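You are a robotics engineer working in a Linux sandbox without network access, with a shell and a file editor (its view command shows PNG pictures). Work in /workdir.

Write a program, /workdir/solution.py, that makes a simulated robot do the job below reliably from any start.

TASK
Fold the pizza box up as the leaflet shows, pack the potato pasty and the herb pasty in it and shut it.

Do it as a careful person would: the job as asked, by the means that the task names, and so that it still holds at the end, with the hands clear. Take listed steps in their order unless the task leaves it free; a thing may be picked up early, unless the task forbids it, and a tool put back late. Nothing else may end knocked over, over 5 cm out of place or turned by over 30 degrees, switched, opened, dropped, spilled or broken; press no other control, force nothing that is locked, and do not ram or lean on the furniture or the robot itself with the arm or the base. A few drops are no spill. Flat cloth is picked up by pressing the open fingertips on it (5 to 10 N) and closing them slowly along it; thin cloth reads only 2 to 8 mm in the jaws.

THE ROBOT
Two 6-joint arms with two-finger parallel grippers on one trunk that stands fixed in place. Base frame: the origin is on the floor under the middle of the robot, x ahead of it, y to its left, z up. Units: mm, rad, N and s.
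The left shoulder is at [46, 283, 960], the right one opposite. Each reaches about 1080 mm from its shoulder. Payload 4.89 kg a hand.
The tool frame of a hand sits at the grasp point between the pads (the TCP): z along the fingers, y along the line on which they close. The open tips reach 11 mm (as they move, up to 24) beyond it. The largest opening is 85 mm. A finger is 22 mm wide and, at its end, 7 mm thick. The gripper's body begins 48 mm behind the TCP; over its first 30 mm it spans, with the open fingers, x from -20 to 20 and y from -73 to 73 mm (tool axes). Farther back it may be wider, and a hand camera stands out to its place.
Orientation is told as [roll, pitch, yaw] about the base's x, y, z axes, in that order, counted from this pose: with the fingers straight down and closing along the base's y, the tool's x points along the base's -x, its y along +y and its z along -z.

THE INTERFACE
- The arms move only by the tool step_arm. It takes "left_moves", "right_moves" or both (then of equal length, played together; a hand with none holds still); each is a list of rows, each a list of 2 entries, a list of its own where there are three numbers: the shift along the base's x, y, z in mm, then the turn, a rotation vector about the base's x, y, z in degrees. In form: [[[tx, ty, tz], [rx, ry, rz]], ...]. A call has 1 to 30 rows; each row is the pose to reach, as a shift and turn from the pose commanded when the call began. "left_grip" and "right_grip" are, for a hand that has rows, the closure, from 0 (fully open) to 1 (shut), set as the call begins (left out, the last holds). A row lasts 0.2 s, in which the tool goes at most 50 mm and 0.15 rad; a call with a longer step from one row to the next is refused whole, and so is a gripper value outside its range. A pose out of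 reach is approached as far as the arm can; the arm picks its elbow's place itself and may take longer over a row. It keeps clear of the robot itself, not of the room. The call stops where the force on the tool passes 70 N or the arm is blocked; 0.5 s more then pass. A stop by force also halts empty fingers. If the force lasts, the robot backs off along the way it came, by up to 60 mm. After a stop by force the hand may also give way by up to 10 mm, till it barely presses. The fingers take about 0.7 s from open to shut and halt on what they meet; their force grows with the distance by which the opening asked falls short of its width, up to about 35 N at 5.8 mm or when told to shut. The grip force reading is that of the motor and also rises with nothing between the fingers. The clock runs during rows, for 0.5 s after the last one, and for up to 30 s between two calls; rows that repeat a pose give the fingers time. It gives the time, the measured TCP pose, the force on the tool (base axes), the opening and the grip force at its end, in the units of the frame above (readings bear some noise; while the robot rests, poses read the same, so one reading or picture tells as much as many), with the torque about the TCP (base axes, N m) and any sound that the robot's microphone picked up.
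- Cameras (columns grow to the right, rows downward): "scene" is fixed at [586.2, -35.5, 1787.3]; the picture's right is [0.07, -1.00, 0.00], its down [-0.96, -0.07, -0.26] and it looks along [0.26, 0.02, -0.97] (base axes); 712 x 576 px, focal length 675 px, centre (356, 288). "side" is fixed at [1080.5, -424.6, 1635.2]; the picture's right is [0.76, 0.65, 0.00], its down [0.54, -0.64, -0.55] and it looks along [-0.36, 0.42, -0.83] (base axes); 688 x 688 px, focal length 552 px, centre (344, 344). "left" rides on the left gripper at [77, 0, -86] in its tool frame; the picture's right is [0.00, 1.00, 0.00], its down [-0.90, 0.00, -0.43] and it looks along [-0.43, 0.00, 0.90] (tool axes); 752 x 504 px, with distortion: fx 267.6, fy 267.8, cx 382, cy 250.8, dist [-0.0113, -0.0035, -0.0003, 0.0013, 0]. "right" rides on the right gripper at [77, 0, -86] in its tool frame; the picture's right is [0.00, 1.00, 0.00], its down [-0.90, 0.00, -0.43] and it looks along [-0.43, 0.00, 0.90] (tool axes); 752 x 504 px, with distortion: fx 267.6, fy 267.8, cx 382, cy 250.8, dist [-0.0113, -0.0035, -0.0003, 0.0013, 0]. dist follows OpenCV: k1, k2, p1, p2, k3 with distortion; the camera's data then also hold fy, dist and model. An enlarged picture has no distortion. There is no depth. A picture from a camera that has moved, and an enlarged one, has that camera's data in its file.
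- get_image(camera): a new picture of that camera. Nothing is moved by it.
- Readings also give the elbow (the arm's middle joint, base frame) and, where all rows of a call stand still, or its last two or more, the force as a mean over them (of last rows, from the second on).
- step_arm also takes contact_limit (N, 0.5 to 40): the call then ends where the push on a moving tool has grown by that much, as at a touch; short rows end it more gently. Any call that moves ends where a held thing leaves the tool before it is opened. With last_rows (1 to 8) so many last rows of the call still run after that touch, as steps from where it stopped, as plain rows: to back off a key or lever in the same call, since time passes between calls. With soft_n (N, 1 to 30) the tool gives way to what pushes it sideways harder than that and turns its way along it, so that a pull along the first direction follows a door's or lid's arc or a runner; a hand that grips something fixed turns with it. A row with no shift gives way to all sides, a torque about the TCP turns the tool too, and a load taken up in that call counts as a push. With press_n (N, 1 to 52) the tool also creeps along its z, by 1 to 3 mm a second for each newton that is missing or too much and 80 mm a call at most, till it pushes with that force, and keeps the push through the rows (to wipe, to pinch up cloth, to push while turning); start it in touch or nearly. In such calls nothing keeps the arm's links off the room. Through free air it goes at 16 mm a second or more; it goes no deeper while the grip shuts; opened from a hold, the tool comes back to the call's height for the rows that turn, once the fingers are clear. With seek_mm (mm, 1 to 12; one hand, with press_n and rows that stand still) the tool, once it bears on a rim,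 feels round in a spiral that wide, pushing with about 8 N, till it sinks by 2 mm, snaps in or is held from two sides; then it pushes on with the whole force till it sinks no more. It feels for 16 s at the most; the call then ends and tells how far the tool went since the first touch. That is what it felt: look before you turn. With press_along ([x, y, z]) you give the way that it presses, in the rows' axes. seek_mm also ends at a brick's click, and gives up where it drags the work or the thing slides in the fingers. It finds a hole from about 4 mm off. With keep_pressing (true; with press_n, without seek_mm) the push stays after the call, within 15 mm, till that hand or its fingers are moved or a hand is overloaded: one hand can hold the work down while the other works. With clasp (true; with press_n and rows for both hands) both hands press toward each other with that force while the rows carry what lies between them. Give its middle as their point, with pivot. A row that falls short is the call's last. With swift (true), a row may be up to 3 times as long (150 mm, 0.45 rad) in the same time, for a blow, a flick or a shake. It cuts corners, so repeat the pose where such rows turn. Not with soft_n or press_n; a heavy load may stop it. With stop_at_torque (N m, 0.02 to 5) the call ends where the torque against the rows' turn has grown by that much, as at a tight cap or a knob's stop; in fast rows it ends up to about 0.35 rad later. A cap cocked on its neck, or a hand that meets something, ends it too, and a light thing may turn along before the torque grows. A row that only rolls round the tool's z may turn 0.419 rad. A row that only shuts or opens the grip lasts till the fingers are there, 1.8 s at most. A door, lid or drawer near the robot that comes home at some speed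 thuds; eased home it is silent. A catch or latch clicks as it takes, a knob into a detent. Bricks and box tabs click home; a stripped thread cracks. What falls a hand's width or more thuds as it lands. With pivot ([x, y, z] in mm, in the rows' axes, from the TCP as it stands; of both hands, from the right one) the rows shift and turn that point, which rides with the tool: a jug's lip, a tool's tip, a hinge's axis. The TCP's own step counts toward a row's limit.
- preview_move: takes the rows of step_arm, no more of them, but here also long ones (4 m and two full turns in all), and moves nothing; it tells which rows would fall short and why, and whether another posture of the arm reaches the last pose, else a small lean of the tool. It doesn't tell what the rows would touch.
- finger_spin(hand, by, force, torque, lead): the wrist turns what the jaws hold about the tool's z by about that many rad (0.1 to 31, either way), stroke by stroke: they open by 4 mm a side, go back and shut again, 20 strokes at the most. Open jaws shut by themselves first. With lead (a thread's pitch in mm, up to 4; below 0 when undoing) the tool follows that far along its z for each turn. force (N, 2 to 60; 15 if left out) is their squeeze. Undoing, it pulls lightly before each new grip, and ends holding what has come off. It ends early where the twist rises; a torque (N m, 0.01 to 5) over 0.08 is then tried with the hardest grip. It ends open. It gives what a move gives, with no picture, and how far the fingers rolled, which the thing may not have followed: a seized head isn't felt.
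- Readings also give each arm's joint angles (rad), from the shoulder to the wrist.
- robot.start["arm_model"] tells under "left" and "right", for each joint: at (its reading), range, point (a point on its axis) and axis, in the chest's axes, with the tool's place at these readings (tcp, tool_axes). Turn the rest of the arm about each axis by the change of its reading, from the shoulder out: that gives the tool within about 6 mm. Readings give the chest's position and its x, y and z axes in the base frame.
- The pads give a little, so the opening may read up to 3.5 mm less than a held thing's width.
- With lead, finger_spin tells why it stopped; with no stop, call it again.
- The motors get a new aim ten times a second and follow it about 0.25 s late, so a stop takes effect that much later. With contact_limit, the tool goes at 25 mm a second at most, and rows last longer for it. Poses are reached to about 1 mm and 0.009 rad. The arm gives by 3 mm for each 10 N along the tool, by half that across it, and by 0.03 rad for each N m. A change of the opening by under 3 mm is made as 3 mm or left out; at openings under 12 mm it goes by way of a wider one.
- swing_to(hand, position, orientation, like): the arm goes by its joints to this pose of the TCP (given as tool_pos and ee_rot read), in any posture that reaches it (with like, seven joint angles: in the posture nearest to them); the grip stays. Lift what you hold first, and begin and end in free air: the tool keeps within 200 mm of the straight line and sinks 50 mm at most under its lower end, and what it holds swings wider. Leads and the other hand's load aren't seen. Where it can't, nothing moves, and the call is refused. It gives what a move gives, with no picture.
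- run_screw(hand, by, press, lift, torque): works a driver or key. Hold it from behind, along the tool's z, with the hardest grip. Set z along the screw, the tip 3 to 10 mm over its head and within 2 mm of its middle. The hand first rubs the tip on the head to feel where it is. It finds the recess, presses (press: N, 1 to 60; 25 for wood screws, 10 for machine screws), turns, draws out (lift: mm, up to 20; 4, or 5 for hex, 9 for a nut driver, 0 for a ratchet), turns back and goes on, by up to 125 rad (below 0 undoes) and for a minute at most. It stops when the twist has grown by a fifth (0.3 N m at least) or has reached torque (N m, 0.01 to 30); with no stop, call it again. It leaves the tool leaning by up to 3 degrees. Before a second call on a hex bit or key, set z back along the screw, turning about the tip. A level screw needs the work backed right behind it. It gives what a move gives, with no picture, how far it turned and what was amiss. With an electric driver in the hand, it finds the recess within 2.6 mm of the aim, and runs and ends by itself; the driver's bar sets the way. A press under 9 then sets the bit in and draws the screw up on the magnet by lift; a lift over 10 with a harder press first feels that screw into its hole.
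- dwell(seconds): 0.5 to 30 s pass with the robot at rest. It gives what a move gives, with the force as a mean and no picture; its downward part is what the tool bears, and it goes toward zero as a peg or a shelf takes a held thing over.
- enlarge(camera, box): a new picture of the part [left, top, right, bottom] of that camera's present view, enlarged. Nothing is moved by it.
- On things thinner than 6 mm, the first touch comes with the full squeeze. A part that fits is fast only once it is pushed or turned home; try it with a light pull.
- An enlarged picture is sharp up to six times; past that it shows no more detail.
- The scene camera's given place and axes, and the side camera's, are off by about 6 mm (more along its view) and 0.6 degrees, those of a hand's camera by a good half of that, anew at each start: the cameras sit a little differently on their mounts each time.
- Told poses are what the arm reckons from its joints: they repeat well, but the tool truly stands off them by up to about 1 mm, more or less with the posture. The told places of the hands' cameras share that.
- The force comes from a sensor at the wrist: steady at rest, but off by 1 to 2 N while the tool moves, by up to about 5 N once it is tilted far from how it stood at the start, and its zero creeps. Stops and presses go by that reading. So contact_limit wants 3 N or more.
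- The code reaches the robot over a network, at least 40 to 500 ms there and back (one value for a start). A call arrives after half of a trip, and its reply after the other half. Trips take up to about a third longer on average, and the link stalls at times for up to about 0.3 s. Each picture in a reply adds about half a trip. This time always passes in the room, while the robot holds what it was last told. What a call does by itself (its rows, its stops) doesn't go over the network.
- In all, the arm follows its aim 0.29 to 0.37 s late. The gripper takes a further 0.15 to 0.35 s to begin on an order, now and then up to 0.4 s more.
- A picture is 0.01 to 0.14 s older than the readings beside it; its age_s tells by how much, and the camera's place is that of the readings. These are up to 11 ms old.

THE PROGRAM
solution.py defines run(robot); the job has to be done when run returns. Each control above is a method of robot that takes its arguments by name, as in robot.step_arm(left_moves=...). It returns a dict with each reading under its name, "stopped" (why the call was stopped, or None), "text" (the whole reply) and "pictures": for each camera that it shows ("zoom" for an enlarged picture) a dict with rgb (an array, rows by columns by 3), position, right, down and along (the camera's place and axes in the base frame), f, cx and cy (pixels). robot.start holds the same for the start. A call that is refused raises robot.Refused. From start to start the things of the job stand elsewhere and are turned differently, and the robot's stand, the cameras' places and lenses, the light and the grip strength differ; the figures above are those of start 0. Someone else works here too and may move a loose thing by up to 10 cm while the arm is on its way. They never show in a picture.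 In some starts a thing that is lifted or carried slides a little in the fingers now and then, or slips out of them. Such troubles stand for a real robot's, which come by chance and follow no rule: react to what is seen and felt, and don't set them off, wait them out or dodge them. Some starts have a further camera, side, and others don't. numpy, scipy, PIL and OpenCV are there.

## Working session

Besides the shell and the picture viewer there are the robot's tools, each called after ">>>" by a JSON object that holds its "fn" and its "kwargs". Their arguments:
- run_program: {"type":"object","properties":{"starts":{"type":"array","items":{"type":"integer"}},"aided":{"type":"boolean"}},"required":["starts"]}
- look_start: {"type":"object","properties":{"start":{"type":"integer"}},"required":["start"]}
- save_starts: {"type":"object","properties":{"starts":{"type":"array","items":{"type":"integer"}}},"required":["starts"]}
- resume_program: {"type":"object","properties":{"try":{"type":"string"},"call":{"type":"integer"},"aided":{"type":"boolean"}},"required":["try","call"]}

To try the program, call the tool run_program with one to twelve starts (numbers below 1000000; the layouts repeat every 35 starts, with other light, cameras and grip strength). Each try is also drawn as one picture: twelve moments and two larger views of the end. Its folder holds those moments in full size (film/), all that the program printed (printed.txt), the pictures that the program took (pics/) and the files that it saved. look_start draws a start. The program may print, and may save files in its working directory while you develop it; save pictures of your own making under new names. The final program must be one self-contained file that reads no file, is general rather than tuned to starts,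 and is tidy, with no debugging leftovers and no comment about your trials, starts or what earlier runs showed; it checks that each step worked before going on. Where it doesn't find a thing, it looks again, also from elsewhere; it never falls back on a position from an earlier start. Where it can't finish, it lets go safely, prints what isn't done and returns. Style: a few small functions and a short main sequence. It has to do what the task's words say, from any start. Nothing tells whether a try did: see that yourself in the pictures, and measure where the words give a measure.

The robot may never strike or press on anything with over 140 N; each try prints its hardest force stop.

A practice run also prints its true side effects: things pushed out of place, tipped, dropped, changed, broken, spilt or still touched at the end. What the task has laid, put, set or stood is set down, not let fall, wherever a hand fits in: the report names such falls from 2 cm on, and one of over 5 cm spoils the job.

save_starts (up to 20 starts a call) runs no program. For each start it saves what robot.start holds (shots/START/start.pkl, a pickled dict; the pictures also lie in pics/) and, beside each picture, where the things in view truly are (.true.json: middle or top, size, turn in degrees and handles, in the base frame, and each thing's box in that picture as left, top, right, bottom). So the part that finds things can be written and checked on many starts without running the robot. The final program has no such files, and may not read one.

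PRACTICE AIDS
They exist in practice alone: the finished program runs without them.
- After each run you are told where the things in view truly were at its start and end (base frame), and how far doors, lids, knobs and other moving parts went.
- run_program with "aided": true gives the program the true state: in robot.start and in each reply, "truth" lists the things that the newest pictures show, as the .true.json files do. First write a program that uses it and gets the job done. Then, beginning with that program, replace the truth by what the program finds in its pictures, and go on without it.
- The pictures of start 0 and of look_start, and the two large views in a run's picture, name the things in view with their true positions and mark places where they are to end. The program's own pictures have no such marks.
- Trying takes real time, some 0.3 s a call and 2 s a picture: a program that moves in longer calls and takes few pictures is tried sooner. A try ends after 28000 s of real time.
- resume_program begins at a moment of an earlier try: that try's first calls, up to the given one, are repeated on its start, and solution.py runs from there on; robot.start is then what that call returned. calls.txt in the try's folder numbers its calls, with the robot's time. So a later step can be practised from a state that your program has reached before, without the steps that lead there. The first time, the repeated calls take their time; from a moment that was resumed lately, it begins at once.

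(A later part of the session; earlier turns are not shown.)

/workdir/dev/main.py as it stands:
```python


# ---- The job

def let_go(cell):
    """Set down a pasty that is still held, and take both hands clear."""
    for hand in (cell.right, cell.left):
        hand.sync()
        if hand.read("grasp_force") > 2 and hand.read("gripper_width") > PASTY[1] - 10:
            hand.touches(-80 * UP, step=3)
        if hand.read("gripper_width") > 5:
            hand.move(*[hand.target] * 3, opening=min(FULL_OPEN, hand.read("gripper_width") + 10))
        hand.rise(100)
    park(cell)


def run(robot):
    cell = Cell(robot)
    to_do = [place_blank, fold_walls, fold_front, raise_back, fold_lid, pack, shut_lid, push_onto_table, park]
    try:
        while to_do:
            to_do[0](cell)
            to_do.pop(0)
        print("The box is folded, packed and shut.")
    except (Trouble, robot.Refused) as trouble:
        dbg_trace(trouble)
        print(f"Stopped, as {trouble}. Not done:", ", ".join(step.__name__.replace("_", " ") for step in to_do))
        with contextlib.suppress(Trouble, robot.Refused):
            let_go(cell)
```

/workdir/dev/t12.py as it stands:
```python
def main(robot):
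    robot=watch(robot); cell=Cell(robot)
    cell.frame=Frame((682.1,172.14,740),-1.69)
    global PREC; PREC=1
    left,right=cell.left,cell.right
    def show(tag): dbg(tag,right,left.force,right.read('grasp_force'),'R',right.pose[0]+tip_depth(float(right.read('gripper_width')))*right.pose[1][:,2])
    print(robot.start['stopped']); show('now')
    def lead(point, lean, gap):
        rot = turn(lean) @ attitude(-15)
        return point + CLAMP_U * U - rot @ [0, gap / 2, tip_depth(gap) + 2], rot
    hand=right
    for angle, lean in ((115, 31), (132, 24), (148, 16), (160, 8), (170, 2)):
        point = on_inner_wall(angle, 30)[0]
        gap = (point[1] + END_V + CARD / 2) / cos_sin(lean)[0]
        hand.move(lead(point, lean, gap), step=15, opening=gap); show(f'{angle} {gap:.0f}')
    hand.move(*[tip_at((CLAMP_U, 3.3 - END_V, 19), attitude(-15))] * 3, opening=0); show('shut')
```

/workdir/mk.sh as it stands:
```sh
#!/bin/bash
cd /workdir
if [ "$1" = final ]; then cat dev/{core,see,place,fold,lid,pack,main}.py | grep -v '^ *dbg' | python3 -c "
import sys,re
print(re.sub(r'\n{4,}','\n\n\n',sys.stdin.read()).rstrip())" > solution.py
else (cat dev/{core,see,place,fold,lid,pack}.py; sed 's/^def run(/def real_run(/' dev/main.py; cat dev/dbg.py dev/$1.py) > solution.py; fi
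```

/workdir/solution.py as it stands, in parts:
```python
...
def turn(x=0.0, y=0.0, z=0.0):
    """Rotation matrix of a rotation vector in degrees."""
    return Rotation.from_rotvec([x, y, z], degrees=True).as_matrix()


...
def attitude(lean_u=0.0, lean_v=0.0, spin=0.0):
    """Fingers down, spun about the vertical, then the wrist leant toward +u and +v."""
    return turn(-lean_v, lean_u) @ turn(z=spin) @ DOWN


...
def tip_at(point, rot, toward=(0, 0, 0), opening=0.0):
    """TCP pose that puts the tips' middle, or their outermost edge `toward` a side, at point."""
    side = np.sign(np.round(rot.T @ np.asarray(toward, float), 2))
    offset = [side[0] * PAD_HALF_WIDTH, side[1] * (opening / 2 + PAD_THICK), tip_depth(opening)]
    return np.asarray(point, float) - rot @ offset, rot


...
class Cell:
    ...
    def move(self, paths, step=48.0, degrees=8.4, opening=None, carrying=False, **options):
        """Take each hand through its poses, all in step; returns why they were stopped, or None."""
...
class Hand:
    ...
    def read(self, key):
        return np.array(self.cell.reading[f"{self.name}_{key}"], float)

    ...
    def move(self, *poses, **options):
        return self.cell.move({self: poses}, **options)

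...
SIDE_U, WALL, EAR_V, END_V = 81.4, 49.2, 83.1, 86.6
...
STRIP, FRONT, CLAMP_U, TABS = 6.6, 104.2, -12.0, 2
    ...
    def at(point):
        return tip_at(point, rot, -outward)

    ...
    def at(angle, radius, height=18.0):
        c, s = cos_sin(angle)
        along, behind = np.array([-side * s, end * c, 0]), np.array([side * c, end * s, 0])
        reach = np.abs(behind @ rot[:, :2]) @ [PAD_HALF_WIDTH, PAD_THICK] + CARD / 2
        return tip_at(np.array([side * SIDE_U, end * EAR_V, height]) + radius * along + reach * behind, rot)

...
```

>>> {"fn": "resume_program", "kwargs": {"try": "046_start78", "call": 98, "aided": true}}

```text
start 78: the program ran to its end; ended at 273 s after 14 calls; force stops 0; side effects: pastybox front is still touched; pastybox inner is still touched; pastybox right back ear is still touched; pastybox left back ear is still touched; picture: runs/053_start78/film.png
truly, at the start (base frame, mm): pizza box middle [769.0, -17.0, 741.0], turned -29.0 degrees; potato pasty middle [994.0, -292.0, 763.0], turned 71.0 degrees; pizza box inside top [770.0, -15.0, 743.0], turned -29.0 degrees; herb pasty middle [902.0, -251.0, 763.0], turned 62.0 degrees; pizza box left back ear middle [731.0, 132.0, 741.0], turned to 0.0 degrees (shut 90.0, open 0.0); pizza box inner wall middle [688.0, -162.0, 741.0], turned to 0.0 degrees (shut 90.0, open 0.0); pizza box left side middle [676.0, 35.0, 741.0], turned to 0.0 degrees (shut 90.0, open 0.0); pizza box wall top middle [701.0, -138.0, 741.0], turned to -0.0 degrees (shut 90.0, open 0.0); pizza box left lid wing middle [793.0, 223.0, 741.0], turned to 0.0 degrees (shut 90.0, open 0.0); pizza box right front ear middle [807.0, -166.0, 741.0], turned to -0.0 degrees (shut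 90.0, open 0.0); pizza box front wall middle [715.0, -114.0, 741.0], turned to -0.0 degrees (shut 90.0, open 0.0); pizza box left front ear middle [622.0, -63.0, 741.0], turned to -0.0 degrees (shut 90.0, open 0.0); pizza box back wall middle [823.0, 81.0, 741.0], turned to -0.0 degrees (shut 90.0, open 0.0); cooling board middle [948.0, -272.0, 746.0], turned 66.0 degrees; pizza box lid middle [875.0, 173.0, 741.0], turned to 0.0 degrees (shut 90.0, open 0.0)
truly, at the end (base frame, mm): pizza box middle [680.0, 170.0, 741.0], turned -1.0 degrees; potato pasty middle [994.0, -292.0, 763.0], turned 71.0 degrees; pizza box inside top [680.0, 172.0, 743.0], turned -1.0 degrees; herb pasty middle [902.0, -251.0, 763.0], turned 62.0 degrees; pizza box wall top middle [679.0, 86.0, 790.0], turned to 93.4 degrees (shut 90.0, open 0.0); pizza box inner wall middle [679.0, 98.0, 768.0], turned to 67.0 degrees (shut 90.0, open 0.0); pizza box front wall middle [679.0, 83.0, 766.0], turned to 88.8 degrees (shut 90.0, open 0.0); pizza box left front ear middle [628.0, 87.0, 765.0], turned to 89.6 degrees (shut 90.0, open 0.0); pizza box back wall middle [682.0, 281.0, 741.0], turned to 0.0 degrees (shut 90.0, open 0.0); pizza box right back ear middle [735.0, 252.0, 765.0], turned to 90.9 degrees (shut 90.0, open 0.0); pizza box left back ear middle [628.0, 254.0, 765.0], turned to 90.1 degrees (shut 90.0, open 0.0); pizza box right front ear middle [731.0, 86.0, 765.0], turned to 89.6 degrees (shut 90.0, open 0.0); pizza box left side middle [600.0, 171.0, 766.0], turned to 91.6 degrees (shut 90.0, open 0.0); pizza box right side middle [761.0, 169.0, 766.0], turned to 91.6 degrees (shut 90.0, open 0.0); pizza box lid middle [684.0, 387.0, 741.0], turned to -0.0 degrees (shut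 90.0, open 0.0); pizza box right lid wing middle [780.0, 389.0, 742.0], turned to 0.2 degrees (shut 90.0, open 0.0)
truly, parts that move: pizza box left back ear turns from 90 (shut) to 0 (open) degrees: 0 at the start, 0 to 95.4 on the way, 90.1 at the end; pizza box inner wall turns from 90 (shut) to 0 (open) degrees: 0 at the start, 0 to 67 on the way, 67 at the end; pizza box left side turns from 90 (shut) to 0 (open) degrees: 0 at the start, 0 to 92 on the way, 91.6 at the end; pizza box wall top turns from 90 (shut) to 0 (open) degrees: -0 at the start, -0 to 97.6 on the way, 93.4 at the end; pizza box left lid wing turns from 90 (shut) to 0 (open) degrees: 0 at the start, 0 to 0.1 on the way, 0.1 at the end; pizza box right front ear turns from 90 (shut) to 0 (open) degrees: -0 at the start, -0 to 92.9 on the way, 89.6 at the end; pizza box front wall turns from 90 (shut) to 0 (open) degrees: -0 at the start, -0 to 90.6 on the way, 88.8 at the end; pizza box left front ear turns from 90 (shut) to 0 (open) degrees: -0 at the start, -0 to 92.5 on the way, 89.6 at the end
None
256s now: e=[0. 0. 0.] F=[-0.2 -0.6  3.2] w=48.8 box [-1  0  1] -2 Ls=91.7 Rs=91.8 Lfe=89.6 Rfe=89.6 Lbe=92.0 Rbe=92.5 F=85.4 T=76.2 I=23.8 [ 1.  -0.3  4.7] 0.6 R [-12.9 -71.6  37. ]
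259s 115 42: e=[-0.   0.8  0.6] F=[-0.   0.7  3.6] w=41.2 box [-1  3  1] -1 Lbe=95.4 Rbe=95.7 T=88.1 I=28.9 [ 2.1 -0.3  6.1] 0.5 R [-12.5 -70.2  31.3]
261s 132 34: e=[-0.   2.   1.2] F=[0.1 4.4 4.7] w=35.2 box [-1  3  1] -1 T=84.3 I=46.5 [1.3 0.  6.3] 2.6 R [-12.6 -71.1  27.3]
264s 148 26: e=[-0.   1.6  0.5] F=[1.1 3.6 3.1] w=26.8 box [-1  2  1] -1 F=87.8 T=88.2 I=58.6 [ 0.7 -0.2  6.6] 1.7 R [-12.5 -74.4  24.3]
  266s EXTRA None stopped in row 1 (right hand): the held thing left the tool; the commanded pose is now the measured one
267s 160 20: e=[ 0.2  1.  -0.5] F=[ 0.3  3.  -0.5] w=20.8 box [-1  1  2] -1 Lbe=93.2 Rbe=93.8 T=94.5 I=63.6 [ 0.6 -0.1  6.6] 2.6 R [-12.3 -77.5  22.5]
270s 170 15: e=[-0.2  0.5  1.4] F=[1.5 2.9 0.9] w=20.0 box [-2 -1  2] -1 Lbe=91.2 Rbe=91.8 [ 0.4 -0.2  6.8] 11.2 R [-12.7 -80.3  24. ]
272s shut: e=[-0.2  1.9  4.5] F=[-0.6  4.7  7.3] w=19.5 box [-2 -2  1] -1 I=66.8 [ 0.9 -0.3  6.5] 25.5 R [-12.2 -81.1  23.4]
```

```bash
cd /workdir; python3 - <<'E'
p='/workdir/dev/t12.py'; s=open(p).read()
s+='''    def at(lean,v=3.3,z=19): return tip_at((CLAMP_U, v - END_V, z), turn(lean)@attitude(-15))
    for k in range(3):
        hand.move(*[at(0,6)]*2,at(-6,6),at(-12,6),at(-12,6),opening=28); show('open')
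        hand.move(*[at(-12,4)]*4,opening=0); show('shut')
        hand.move(at(-6),at(0),at(0),degrees=3); show('rolled')
        if hand.read('gripper_width')<13: break
'''
open(p,'w').write(s)
E
./mk.sh t12; python3 -m py_compile solution.py
```

```text
(no output)
```

>>> {"fn": "resume_program", "kwargs": {"try": "046_start78", "call": 98, "aided": true}}

```text
start 78: the program ran to its end; ended at 281 s after 19 calls; force stops 0; side effects: pastybox front is still touched; pastybox inner is still touched; pastybox right back ear is still touched; pastybox left back ear is still touched; picture: runs/054_start78/film.png
truly, at the start (base frame, mm): pizza box middle [769.0, -17.0, 741.0], turned -29.0 degrees; potato pasty middle [994.0, -292.0, 763.0], turned 71.0 degrees; pizza box inside top [770.0, -15.0, 743.0], turned -29.0 degrees; herb pasty middle [902.0, -251.0, 763.0], turned 62.0 degrees; pizza box left back ear middle [731.0, 132.0, 741.0], turned to 0.0 degrees (shut 90.0, open 0.0); pizza box inner wall middle [688.0, -162.0, 741.0], turned to 0.0 degrees (shut 90.0, open 0.0); pizza box left side middle [676.0, 35.0, 741.0], turned to 0.0 degrees (shut 90.0, open 0.0); pizza box wall top middle [701.0, -138.0, 741.0], turned to -0.0 degrees (shut 90.0, open 0.0); pizza box left lid wing middle [793.0, 223.0, 741.0], turned to 0.0 degrees (shut 90.0, open 0.0); pizza box right front ear middle [807.0, -166.0, 741.0], turned to -0.0 degrees (shut 90.0, open 0.0); pizza box front wall middle [715.0, -114.0, 741.0], turned to -0.0 degrees (shut 90.0, open 0.0); pizza box left front ear middle [622.0, -63.0, 741.0], turned to -0.0 degrees (shut 90.0, open 0.0); pizza box back wall middle [823.0, 81.0, 741.0], turned to -0.0 degrees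 (shut 90.0, open 0.0); cooling board middle [948.0, -272.0, 746.0], turned 66.0 degrees; pizza box lid middle [875.0, 173.0, 741.0], turned to 0.0 degrees (shut 90.0, open 0.0)
truly, at the end (base frame, mm): pizza box middle [680.0, 174.0, 741.0], turned 0.0 degrees; potato pasty middle [994.0, -292.0, 763.0], turned 71.0 degrees; pizza box inside top [680.0, 176.0, 743.0], turned 0.0 degrees; herb pasty middle [902.0, -251.0, 763.0], turned 62.0 degrees; pizza box wall top middle [679.0, 91.0, 792.0], turned to 69.6 degrees (shut 90.0, open 0.0); pizza box inner wall middle [679.0, 94.0, 769.0], turned to 110.5 degrees (shut 90.0, open 0.0); pizza box front wall middle [679.0, 88.0, 766.0], turned to 90.0 degrees (shut 90.0, open 0.0); pizza box left front ear middle [628.0, 91.0, 765.0], turned to 89.6 degrees (shut 90.0, open 0.0); pizza box right back ear middle [734.0, 256.0, 765.0], turned to 92.8 degrees (shut 90.0, open 0.0); pizza box back wall middle [681.0, 285.0, 741.0], turned to 0.0 degrees (shut 90.0, open 0.0); pizza box left back ear middle [627.0, 257.0, 765.0], turned to 92.0 degrees (shut 90.0, open 0.0); pizza box right front ear middle [731.0, 90.0, 765.0], turned to 89.6 degrees (shut 90.0, open 0.0); pizza box left side middle [599.0, 175.0, 766.0], turned to 91.6 degrees (shut 90.0, open 0.0); pizza box right side middle [761.0, 174.0, 766.0], turned to 91.6 degrees (shut 90.0, open 0.0); pizza box lid middle [682.0, 391.0, 741.0], turned to -0.0 degrees (shut 90.0, open 0.0); pizza box right lid wing middle [778.0, 394.0, 742.0], turned to 0.2 degrees (shut 90.0, open 0.0)
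truly, parts that move: pizza box left back ear turns from 90 (shut) to 0 (open) degrees: 0 at the start, 0 to 95.4 on the way, 92 at the end; pizza box inner wall turns from 90 (shut) to 0 (open) degrees: 0 at the start, 0 to 110.6 on the way, 110.5 at the end; pizza box left side turns from 90 (shut) to 0 (open) degrees: 0 at the start, 0 to 91.7 on the way, 91.6 at the end; pizza box wall top turns from 90 (shut) to 0 (open) degrees: -0 at the start, -0 to 95.3 on the way, 69.6 at the end; pizza box left lid wing turns from 90 (shut) to 0 (open) degrees: 0 at the start, 0 to 0 on the way, 0 at the end; pizza box right front ear turns from 90 (shut) to 0 (open) degrees: -0 at the start, -0 to 90 on the way, 89.6 at the end; pizza box front wall turns from 90 (shut) to 0 (open) degrees: -0 at the start, -0 to 90.5 on the way, 90 at the end; pizza box left front ear turns from 90 (shut) to 0 (open) degrees: -0 at the start, -0 to 90 on the way, 89.6 at the end
None
256s now: e=[0. 0. 0.] F=[-0.2 -0.6  3.2] w=48.8 box [-1  0  1] -2 Ls=91.7 Rs=91.8 Lfe=89.6 Rfe=89.6 Lbe=92.0 Rbe=92.5 F=85.4 T=76.2 I=23.8 [ 1.  -0.3  4.7] 0.6 R [-12.9 -71.6  37. ]
259s 115 42: e=[-0.   0.8  0.6] F=[-0.   0.7  3.6] w=41.2 box [-1  3  1] -1 Lbe=95.4 Rbe=95.7 T=88.1 I=28.9 [ 2.1 -0.3  6.1] 0.5 R [-12.5 -70.2  31.3]
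261s 132 34: e=[-0.   2.   1.2] F=[0.1 4.4 4.7] w=35.2 box [-1  3  1] -1 T=84.3 I=46.5 [1.3 0.  6.3] 2.6 R [-12.6 -71.1  27.3]
264s 148 26: e=[-0.   1.6  0.5] F=[1.1 3.6 3.1] w=26.8 box [-1  2  1] -1 F=87.8 T=88.2 I=58.6 [ 0.7 -0.2  6.6] 1.7 R [-12.5 -74.4  24.3]
266s 160 20: e=[-0.   1.3 -0.9] F=[1.2 3.1 1.5] w=20.5 box [-1  2  1] -1 Lbe=93.8 Rbe=94.5 T=94.2 I=64.3 [ 0.4 -0.2  6.4] 2.3 R [-12.5 -77.2  22.1]
269s 170 15: e=[-0.   1.7  0.3] F=[1.7 2.8 1.5] w=20.0 box [-2  0  1] -1 Lbe=92.2 Rbe=92.8 [0.1 0.  6.8] 15.0 R [-12.6 -78.9  22.9]
271s shut: e=[0.1 3.1 4. ] F=[-1.4  4.5  8.6] w=20.0 box [-1 -1  1] -1 [ 0.8 -0.3  6.4] 25.5 R [-11.9 -79.7  22.9]
274s open: e=[ 0.5  0.4 -0.5] F=[ 0.4 -3.1  0.6] w=29.5 box [-1  0  2] -1 F=90.1 T=92.4 I=66.6 [0.8 0.4 6.8] 3.5 R [-11.6 -80.   18.9]
277s shut: e=[0.6 0.8 1.6] F=[-0.7 -3.3  4.2] w=14.8 box [-1  5  2] 0 Lbe=94.8 Rbe=96.0 T=69.4 I=110.6 [1.4 0.2 7.7] 25.2 R [-11.3 -81.4  20.3]
281s rolled: e=[-0.2  1.5  0.5] F=[-0.7  3.7  2.3] w=9.5 box [-2  2  1] 0 Lbe=92.0 Rbe=92.8 [ 0.6 -1.1  8.1] 26.0 R [-12.2 -81.7  19.2]
```

```bash
cd /workdir && wc -l dev/*.py && cat mk.sh
```

```text
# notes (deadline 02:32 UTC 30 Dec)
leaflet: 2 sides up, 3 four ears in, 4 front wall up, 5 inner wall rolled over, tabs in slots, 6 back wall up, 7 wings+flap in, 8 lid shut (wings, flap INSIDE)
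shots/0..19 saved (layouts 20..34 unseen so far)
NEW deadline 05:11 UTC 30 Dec
box frame: origin base centre, v toward lid (yaw0: +y), u = +x at yaw0. table z=740, card 3mm. hinges: sides u=+-81.4 (49 tall), ears v=+-83.1 (55 long), back wall v=86.6, lid v=135.7, flap v=298.5 (40), wings u=+-77 (38), front v=-86.7, top -135.7, inner -142.3 (len ~48)
pasties 109x52x22 on board (top z 752), 100 apart. box x 730..850,y -40..262,yaw -29..50. arms UR5e, axis1 at (60,+-420), tool-down reach ~920
   254 dev/core.py
    60 dev/dbg.py
    18 dev/e1.py
    17 dev/e2.py
    31 dev/e3.py
    21 dev/e4.py
  1128 dev/final_040.py
  1147 dev/final_046.py
   225 dev/fold.py
    10 dev/full.py
    25 dev/grip.py
    62 dev/lib0.py
   173 dev/lid.py
    21 dev/lint.py
    29 dev/main.py
    78 dev/mock.py
   241 dev/pack.py
    98 dev/place.py
    16 dev/probe.py
    18 dev/sc.py
   193 dev/see.py
    31 dev/t1.py
    40 dev/t10.py
    22 dev/t11.py
    22 dev/t12.py
     7 dev/t2.py
    12 dev/t3.py
    17 dev/t4.py
    12 dev/t5.py
    12 dev/t6.py
    21 dev/t7.py
    23 dev/t8.py
    26 dev/t9.py
  4110 total
#!/bin/bash
cd /workdir
if [ "$1" = final ]; then cat dev/{core,see,place,fold,lid,pack,main}.py | grep -v '^ *dbg' | python3 -c "
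import sys,re
print(re.sub(r'\n{4,}','\n\n\n',sys.stdin.read()).rstrip())" > solution.py
else (cat dev/{core,see,place,fold,lid,pack}.py; sed 's/^def run(/def real_run(/' dev/main.py; cat dev/dbg.py dev/$1.py) > solution.py; fi
```

```bash
cd /workdir && cat dev/core.py dev/fold.py
```

```text
"""Fold the pizza box up from its flat blank, pack the two pasties in it and shut it.

The blank is slid to the table's edge and folded in the leaflet's order, one hand holding it while the other folds.
Lengths are in mm, angles in degrees and forces in N.
"""
import contextlib
import re

import cv2
import numpy as np
from scipy import ndimage
from scipy.spatial.transform import Rotation

# ---- Poses and moves

# The gripper, in the tool frame.
DOWN = np.diag([-1.0, 1.0, -1.0])
PAD_HALF_WIDTH, PAD_THICK, TIP_SHUT, FULL_OPEN = 11.0, 7.5, 24.2, 85.0
U, V, UP = np.eye(3)


class Trouble(Exception):
    """A step did not work."""


def until_done(step, *arguments, tries=4):
    """Repeat a step until it tells that it worked."""
    if not any(step(*arguments) for _ in range(tries)):
        raise Trouble(f"'{step.__name__.replace('_', ' ')}' failed {tries} times")


def cos_sin(degrees):
    return np.cos(np.radians(degrees)), np.sin(np.radians(degrees))


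def turn(x=0.0, y=0.0, z=0.0):
    """Rotation matrix of a rotation vector in degrees."""
    return Rotation.from_rotvec([x, y, z], degrees=True).as_matrix()


def turn_between(a, b):
    return Rotation.from_matrix(b @ a.T).as_rotvec(degrees=True)


def attitude(lean_u=0.0, lean_v=0.0, spin=0.0):
    """Fingers down, spun about the vertical, then the wrist leant toward +u and +v."""
    return turn(-lean_v, lean_u) @ turn(z=spin) @ DOWN


def tip_depth(opening):
    """How far the fingertips reach beyond the TCP; the fingers swing on parallel links."""
    return TIP_SHUT - 57.0 + np.sqrt(57.2 ** 2 - (opening / 2 - 5.5) ** 2)


def tip_at(point, rot, toward=(0, 0, 0), opening=0.0):
    """TCP pose that puts the tips' middle, or their outermost edge `toward` a side, at point."""
    side = np.sign(np.round(rot.T @ np.asarray(toward, float), 2))
    offset = [side[0] * PAD_HALF_WIDTH, side[1] * (opening / 2 + PAD_THICK), tip_depth(opening)]
    return np.asarray(point, float) - rot @ offset, rot


def shifted(pose, by):
    return pose[0] + by, pose[1]


def blend(a, b, share):
    return a[0] + share * (b[0] - a[0]), turn(*share * turn_between(a[1], b[1])) @ a[1]


class Frame:
    """A level frame on the table: origin in the base frame, yaw in degrees."""

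    def __init__(self, origin=(0, 0, 0), yaw=0.0):
        self.origin, self.yaw, self.axes = np.array(origin, float), yaw, turn(z=yaw)

    def point(self, local):
        return self.origin + np.asarray(local, float) @ self.axes.T

    def local(self, point):
        return (np.asarray(point, float) - self.origin) @ self.axes

    def to_base(self, pose):
        return self.point(pose[0]), self.axes @ pose[1]

    def from_base(self, pose):
        return self.local(pose[0]), self.axes.T @ pose[1]


class Cell:
    """The robot, its latest readings and the frame in which the hands are told their poses."""

    def __init__(self, robot):
        self.robot, self.reading, self.frame = robot, robot.start, Frame()
        self.left, self.right = Hand(self, "left"), Hand(self, "right")
        self.edge, self.clicks = None, 0

    def wait(self, seconds):
        self.reading = self.robot.dwell(seconds=seconds)

    def picture(self, camera):
        return balanced(self.robot.get_image(camera=camera)["pictures"][camera])

    def move(self, paths, step=48.0, degrees=8.4, opening=None, carrying=False, **options):
        """Take each hand through its poses, all in step; returns why they were stopped, or None."""
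        rows = {hand: [hand.target] for hand in paths}
        for poses in zip(*paths.values()):
            legs = {hand: (rows[hand][-1], pose) for hand, pose in zip(paths, poses)}
            count = int(np.ceil(max(max(np.linalg.norm(b[0] - a[0]) / step, 1e-3,
                                        np.linalg.norm(turn_between(a[1], b[1])) / degrees)
                                    for a, b in legs.values())))
            for hand, leg in legs.items():
                rows[hand] += [blend(*leg, (k + 1) / count) for k in range(count)]
        for first in range(1, max(map(len, rows.values())), 30):
            stopped = self.step({hand: rows[hand][first:first + 30] for hand in paths}, opening, options)
            if "left the tool" in stopped and not carrying:
                row = re.search(r"row (\d+)", stopped)
                rest = {hand: rows[hand][first + (int(row[1]) - 1 if row else 0):] for hand in paths}
                return self.move(rest, step, degrees, opening, **options)
            if stopped and ("contact_limit" in options or "left the tool" in stopped):
                return stopped
            if stopped:
                raise Trouble(f"a move was cut short: {stopped}")
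            if not {"swift", "press_n"} & set(options) and any(hand.lag() > 25 for hand in paths):
                raise Trouble("a hand could not get to its place")
        return None

    def step(self, rows, opening, options):
        """One call of step_arm."""
        order = dict(options)
        for hand, poses in rows.items():
            order[hand.name + "_moves"] = [hand.row_to(pose) for pose in poses]
            if opening is not None:
                order[hand.name + "_grip"] = float(np.clip(1 - opening / FULL_OPEN, 0, 1))
            hand.aim = self.frame.to_base(poses[-1])
        self.reading = self.robot.step_arm(**order)
        self.clicks += str(self.reading.get("heard")).count("click")
        if self.reading["stopped"]:
            for hand in rows:
                hand.sync()
        return self.reading["stopped"] or ""

    def travel(self, paths, opening=None):
        """A quick move through free air; the hands have to arrive."""
        self.move(paths, step=70.0, degrees=16.0, opening=opening, swift=True)
        for again in (True, False):
            if any(hand.lag() > 3 for hand in paths):
                self.wait(0.5)
            astray = [hand for hand in paths if hand.lag() > 3]
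            for hand in astray:
                dbg('astray', hand, {k: v for k, v in self.reading.items() if k not in self.robot.start}, pic=False)
                hand.sync()
                if not again:
                    raise Trouble(f"the {hand.name} hand could not get to its place")
                hand.move(paths[hand][-1])


class Hand:
    """One arm: its readings and its moves, in the cell's frame."""

    def __init__(self, cell, name):
        self.cell, self.name = cell, name
        self.mount_error = np.zeros(6)
        self.sync()

    def read(self, key):
        return np.array(self.cell.reading[f"{self.name}_{key}"], float)

    def measured(self):
        return self.read("tool_pos"), Rotation.from_euler("xyz", self.read("ee_rot")).as_matrix() @ DOWN

    def sync(self):
        """Take the measured pose for the commanded one; right only in free air."""
        self.aim = self.measured()

    def lag(self):
        return np.linalg.norm(self.measured()[0] - self.aim[0])

    @property
    def pose(self):
        return self.cell.frame.from_base(self.measured())

    @property
    def target(self):
        return self.cell.frame.from_base(self.aim)

    @property
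    def force(self):
        key = "mean force" if f"{self.name}_mean force" in self.cell.reading else "wrist_force"
        return self.read(key) @ self.cell.frame.axes

    def picture(self):
        return remounted(self.cell.picture(self.name), self.mount_error)

    def row_to(self, pose):
        position, rot = self.cell.frame.to_base(pose)
        return [(position - self.aim[0]).tolist(), turn_between(self.aim[1], rot).tolist()]

    def reaches(self, pose):
        return "short" not in self.cell.robot.preview_move(**{self.name + "_moves": [self.row_to(pose)]})["text"]

    def away(self, point):
        """Level vector from the shoulder to a point."""
        start = self.cell.robot.start
        shoulder = np.add(start["chest position"], start["arm_model"][self.name]["point"][0])
        return (point - self.cell.frame.local(shoulder)) * [1, 1, 0]

    def move(self, *poses, **options):
        return self.cell.move({self: poses}, **options)

    def travel(self, *poses, opening=None):
        self.cell.travel({self: poses}, opening)

    def shift(self, by, **options):
        return self.move(shifted(self.target, by), **options)

    def touches(self, by, limit=3.0, step=2.0):
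        """Creep along `by`, no farther than to the first touch; tells whether there was one."""
        start, way = self.aim, self.cell.frame.axes @ by / np.linalg.norm(by)
        stopped = self.shift(by, contact_limit=limit, step=step)
        self.aim = shifted(start, way * ((self.aim[0] - start[0]) @ way))
        return bool(stopped)

    def feel(self, by, what, limit=3.0, step=2.0):
        if not self.touches(by, limit, step):
            raise Trouble(f"the {self.name} hand did not find {what}")

    def hold_and_leave(self, seconds, *way_off, **options):
        """Keep still for a while, then move off; returns the force that the work had put up."""
        self.cell.wait(seconds)
        held = self.force
        dbg('held', self)
        self.move(*way_off, **options)
        self.cell.wait(1.5)
        return held - self.force

    def press(self, newtons, what):
        """Feel down for something just below the fingers, press on it and keep pressing."""
        self.feel(-16 * UP, what, limit=4, step=3)
        self.move(*[shifted(self.target, [-2, 0, 0])] * 6, press_n=newtons, press_along=[0, 0, -1],
                  keep_pressing=True)

    def pin(self, rot, u, v, newtons=40.0):
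        """Hold the box down by its floor."""
        self.travel(tip_at((u, v, 110), rot), opening=0)
        self.move(tip_at((u, v, 11), rot, -UP))
        self.press(newtons, "the box's floor")

    def rise(self, by=110.0):
        """Come straight up from where the hand stands."""
        self.sync()
        self.shift(by * UP, swift=True)
        self.sync()




# ---- Side walls, ears and front wall

CREASE_TIME = 4.5
STRIP, FRONT, CLAMP_U, TABS = 6.6, 104.2, -12.0, 2


def on_panel(hinge, outward, angle, radius):
    """Point on the outer face of a panel that is raised by `angle` from lying flat along `outward`."""
    c, s = cos_sin(angle)
    return hinge + radius * (c * outward + s * UP) + CARD / 2 * (s * outward - c * UP)


def prise_up(hand, hinge, outward, length, rot):
    """Press the fingertips against a flat panel's edge, carry it up by friction and let it go."""
    def at(point):
        return tip_at(point, rot, -outward)

    start = on_panel(hinge, outward, 0, length + 7)
    for squeeze in (6, 7, 5, 8, 6, 9):
        hand.travel(at(start + 60 * UP), opening=0)
        hand.move(at(start + 5 * UP))
        free = hand.force
        hand.feel(-12 * UP, "the table", step=1.5)
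        if not hand.touches(-16 * outward, limit=4, step=1.5):
            hand.shift(28 * outward)
            continue
        error = hand.target[0] - at(on_panel(hinge, outward, 0, length))[0] - 2 * UP
        hand.shift(-squeeze * outward - 2 * UP, step=1.5)
        dbg('squeezed', hand, error, pic=False)
        angles = np.linspace(0, 1, 15)[1:] ** 1.5 * 38
        hand.move(*[at(on_panel(hinge, outward, a, length - squeeze) + error) for a in angles])
        carried = (hand.force - free) @ outward > 2.5
        dbg('prised', hand, carried)
        hand.shift(28 * outward)
        if carried:
            return
    raise Trouble("a panel would not come up from the table")


def fold_panel(hand, hinge, outward, length, angle):
    """Fold a flat panel well past upright, as it springs back by nearly half; tells whether it was felt."""
    sideways, below = abs(outward[0]), 10.0
    spin, first = -90 * outward[1], 0 if outward[0] < 0 else 13
    rot = attitude(spin=spin)
    if first:
        prise_up(hand, hinge, outward, length, rot)
    else:
        hand.travel(tip_at(on_panel(hinge, outward, 0, length + 10) + 90 * UP, rot, -outward), opening=0)
    path = [on_panel(hinge, outward, first, length + 8)]
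    path += [on_panel(hinge, outward, a, length - np.interp(a, [40, 80], [5, 0])) for a in np.linspace(first, 90, 12)]
    poses = [tip_at((u, v, max(z - below, 2 if first else -below)), rot, -outward) for u, v, z in path]
    hand.move(poses[0])
    hand.move(*poses[1:], step=8)
    over = [tip_at(on_panel(hinge, outward, a, length - below) + sideways * (a - 90) * 0.6 * V,
                   attitude(0, sideways * (a - 90) * 0.3, spin), -outward)
            for a in np.linspace(min(98, angle - 10), angle, 7)]
    hand.move(*over)
    clear = [shifted(over[0], 12 * outward + height * UP) for height in (30, 70)]
    spring = hand.hold_and_leave(CREASE_TIME, *over[::-2], *clear)
    c, s = cos_sin(angle)
    dbg('PANEL', hand, round(spring @ (s * outward - c * UP), 1))
    return spring @ (s * outward - c * UP) > 0.8


def fold_ear(hand, side, end, rot):
    """Sweep an ear round its upright hinge until it nearly lies along the side wall; tells whether it was felt."""
    def at(angle, radius, height=18.0):
        c, s = cos_sin(angle)
        along, behind = np.array([-side * s, end * c, 0]), np.array([side * c, end * s, 0])
        reach = np.abs(behind @ rot[:, :2]) @ [PAD_HALF_WIDTH, PAD_THICK] + CARD / 2
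        return tip_at(np.array([side * SIDE_U, end * EAR_V, height]) + radius * along + reach * behind, rot)

    hand.travel(at(-24, 40, 85), opening=0)
    sweep = [at(a, 38) for a in np.linspace(-10, 165, 13)]
    hand.move(at(-24, 40), *sweep, step=20)
    spring = hand.hold_and_leave(CREASE_TIME, *sweep[:5:-2], at(80, 38, 85), step=30)
    dbg('EAR', hand, spring, round(-side * spring[0], 2))
    return -side * spring[0] > 0.25


def hold_by_ears(hand):
    """Press both back ears onto the floor: that stands the side walls upright and pins the box."""
    rot, spot = attitude(spin=-90), np.array([0, EAR_V - 1, 0])
    hand.travel(tip_at(spot + 110 * UP, rot, opening=85), opening=85)
    hand.move(tip_at(spot + 54 * UP, rot, opening=85), step=15)
    dbg('on ears', hand)
    hand.move(*[tip_at(spot + 42 * UP, rot, opening=58)] * 3, opening=58)
    dbg('ears down', hand)
    hand.move(*[hand.target] * 6, press_n=14, press_along=[0, 0, -1], keep_pressing=True)
    dbg('ears pressed', hand)


def lift_from_below(hand, end, edge_u, radius, angle, rot):
    """Raise the front (end -1) or the lid (end 1) with a slanting finger under its overhanging edge."""
    hinge, outward = np.array([edge_u, end * END_V, CARD / 2]), end * V

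    def at(angle):
        contact = on_panel(hinge, outward, angle, radius) + cos_sin(angle)[1] * PAD_THICK * outward
        return tip_at(contact + np.interp(angle, [5, 25], [17, 27]) * rot[:, 2], rot, U)

    below = shifted(at(0), -4 * UP)
    hand.travel(shifted(below, [-20, 0, 80]), opening=0)
    hand.move(shifted(below, -22 * U))
    hand.move(below, step=12)
    hand.move(*map(at, np.linspace(0, angle, 16)))


def raise_front(hand):
    lift_from_below(hand, -1, -77, 85, 88, attitude(-55))
    spring = hand.hold_and_leave(1, shifted(hand.target, [0, -75, -10]), shifted(hand.target, [-30, -85, 50]), step=20)
    dbg('FRONT', hand, spring)
    return spring @ -V > 0.6


def on_inner_wall(angle, radius, front=90.0):
    """Point and normal on the inner wall, rolled by `angle` over the top of the raised front wall."""
    def along(degrees):
        return turn(-degrees) @ -V

    crease = np.array([0, -END_V, CARD / 2]) + WALL * along(front) + STRIP * along(front + min(0.75 * angle, 95))
    normal = along(front + angle - 90)
    return crease + radius * along(front + angle) + CARD / 2 * normal, normal


def push_inner_wall(hand):
    """Stand the front wall up and push the inner wall over the ears with the shut fingers."""
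    rot, hinge = attitude(0, -8), np.array([0, -END_V, CARD / 2])

    def over(angle):
        point, normal = on_inner_wall(angle, np.interp(angle, [0, 80, 84, 150], [37, 35, 20, 21]) + 5 * (angle > 82))
        return tip_at(point, rot, -normal)

    up = [tip_at(on_panel(hinge, -V, a, FRONT) - np.interp(a, [40, 90], [7, 11]) * UP, rot, V)
          for a in np.linspace(25, 90, 9)]
    hand.travel(shifted(up[0], 80 * UP), opening=0)
    hand.move(up[0])
    hand.move(*up[1:], step=15)
    dbg('front up', hand)
    hand.move(*map(over, (10, 20, 26, 30, 33, 36, 39, 42)))
    dbg('push', hand)
    hand.move(*map(over, range(45, 81, 4)))
    dbg('push', hand)
    hand.move(*map(over, range(86, 151, 8)), step=8)
    dbg('push', hand)
    hand.cell.wait(CREASE_TIME)
    hand.move(*map(over, (120, 90, 60)), shifted(over(60), [0, -30, 50]), step=15)
    dbg('pushed', hand)


def clamp_front(hand):
    """Squeeze front and inner wall together between the jaws."""
    def lead(point, lean, gap):
        rot = turn(lean) @ attitude(-15)
        return point + CLAMP_U * U - rot @ [0, gap / 2, tip_depth(gap) + 2], rot

    path = [lead(on_inner_wall(angle, 30, front)[0], lean, 48)
            for front, angle, lean in ((46, 66, 56), (54, 78, 54), (66, 84, 50), (78, 90, 44), (90, 98, 38))]
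    hand.travel(shifted(path[0], [0, -35, 45]), opening=48)
    hand.move(path[0], step=20)
    hand.move(*path[1:], step=8)
    dbg('lead', hand, hand.cell.left.force)
    for angle, lean in ((115, 31), (132, 24), (148, 16), (160, 8), (170, 2)):
        point = on_inner_wall(angle, 30)[0]
        gap = (point[1] + END_V + CARD / 2) / cos_sin(lean)[0]
        hand.move(lead(point, lean, gap), step=15, opening=gap)
    hand.move(*[tip_at((CLAMP_U, 3.3 - END_V, 19), attitude(-15))] * 3, opening=0)
    dbg('shut', hand, hand.read('grasp_force'))


def seat_tabs(left, right):
    """Press the top of the clamped wall down until the tabs click into the slots."""
    rot, spot = attitude(16, 20, -90), np.array([56, 3 - END_V, WALL + 6])
    left.rise(40)
    left.travel(tip_at(spot + [0, 40, 60], rot), opening=0)
    left.move(tip_at(spot + 8 * UP, rot))
    left.feel(-14 * UP, "the front wall's top", limit=4, step=3)
    left.move(*[left.target] * 6, press_n=52, press_along=[0, 0, -1], keep_pressing=True)
    for opening in (16, 0, 20, 0, 18, 0, 23):
        right.move(*[right.target] * 4, opening=opening)
        dbg('eased', right, left.force, right.cell.clicks)
        if right.cell.clicks >= TABS:
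            break
    right.move(*[right.target] * 2, opening=50)
    right.sync()
    right.shift([-25, 0, 90])
    left.rise(60)
    dbg('front done', right)


def fold_walls(cell):
    left, right = cell.left, cell.right
    left.travel(tip_at((-100, 150, 150), attitude()))
    right.pin(attitude(0, -30, 90), 0, -15)
    until_done(fold_panel, left, np.array([-SIDE_U, 0, CARD / 2]), -U, WALL, 140)
    left.travel(tip_at((0, 90, 120), attitude()))
    until_done(fold_panel, left, np.array([SIDE_U, 0, CARD / 2]), U, WALL, 140)
    for side in (1, -1):
        until_done(fold_ear, left, side, 1, attitude())
    left.travel(tip_at((0, 180, 150), attitude(0, 28)))
    right.rise()
    right.travel(tip_at((0, -200, 150), attitude(-5, -15)))
    left.pin(attitude(0, 30, 0), 0, 22)
    for side in (1, -1):
        until_done(fold_ear, right, side, -1, attitude(-5, -15))


def lock_front(left, right):
    """Roll the inner wall over the front ears and seat its tabs; tells whether they clicked."""
    left.rise()
    hold_by_ears(left)
    push_inner_wall(right)
    clamp_front(right)
    seat_tabs(left, right)
    return left.cell.clicks >= TABS


def fold_front(cell):
    until_done(raise_front, cell.right)
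    cell.clicks = 0
    until_done(lock_front, cell.left, cell.right)
```

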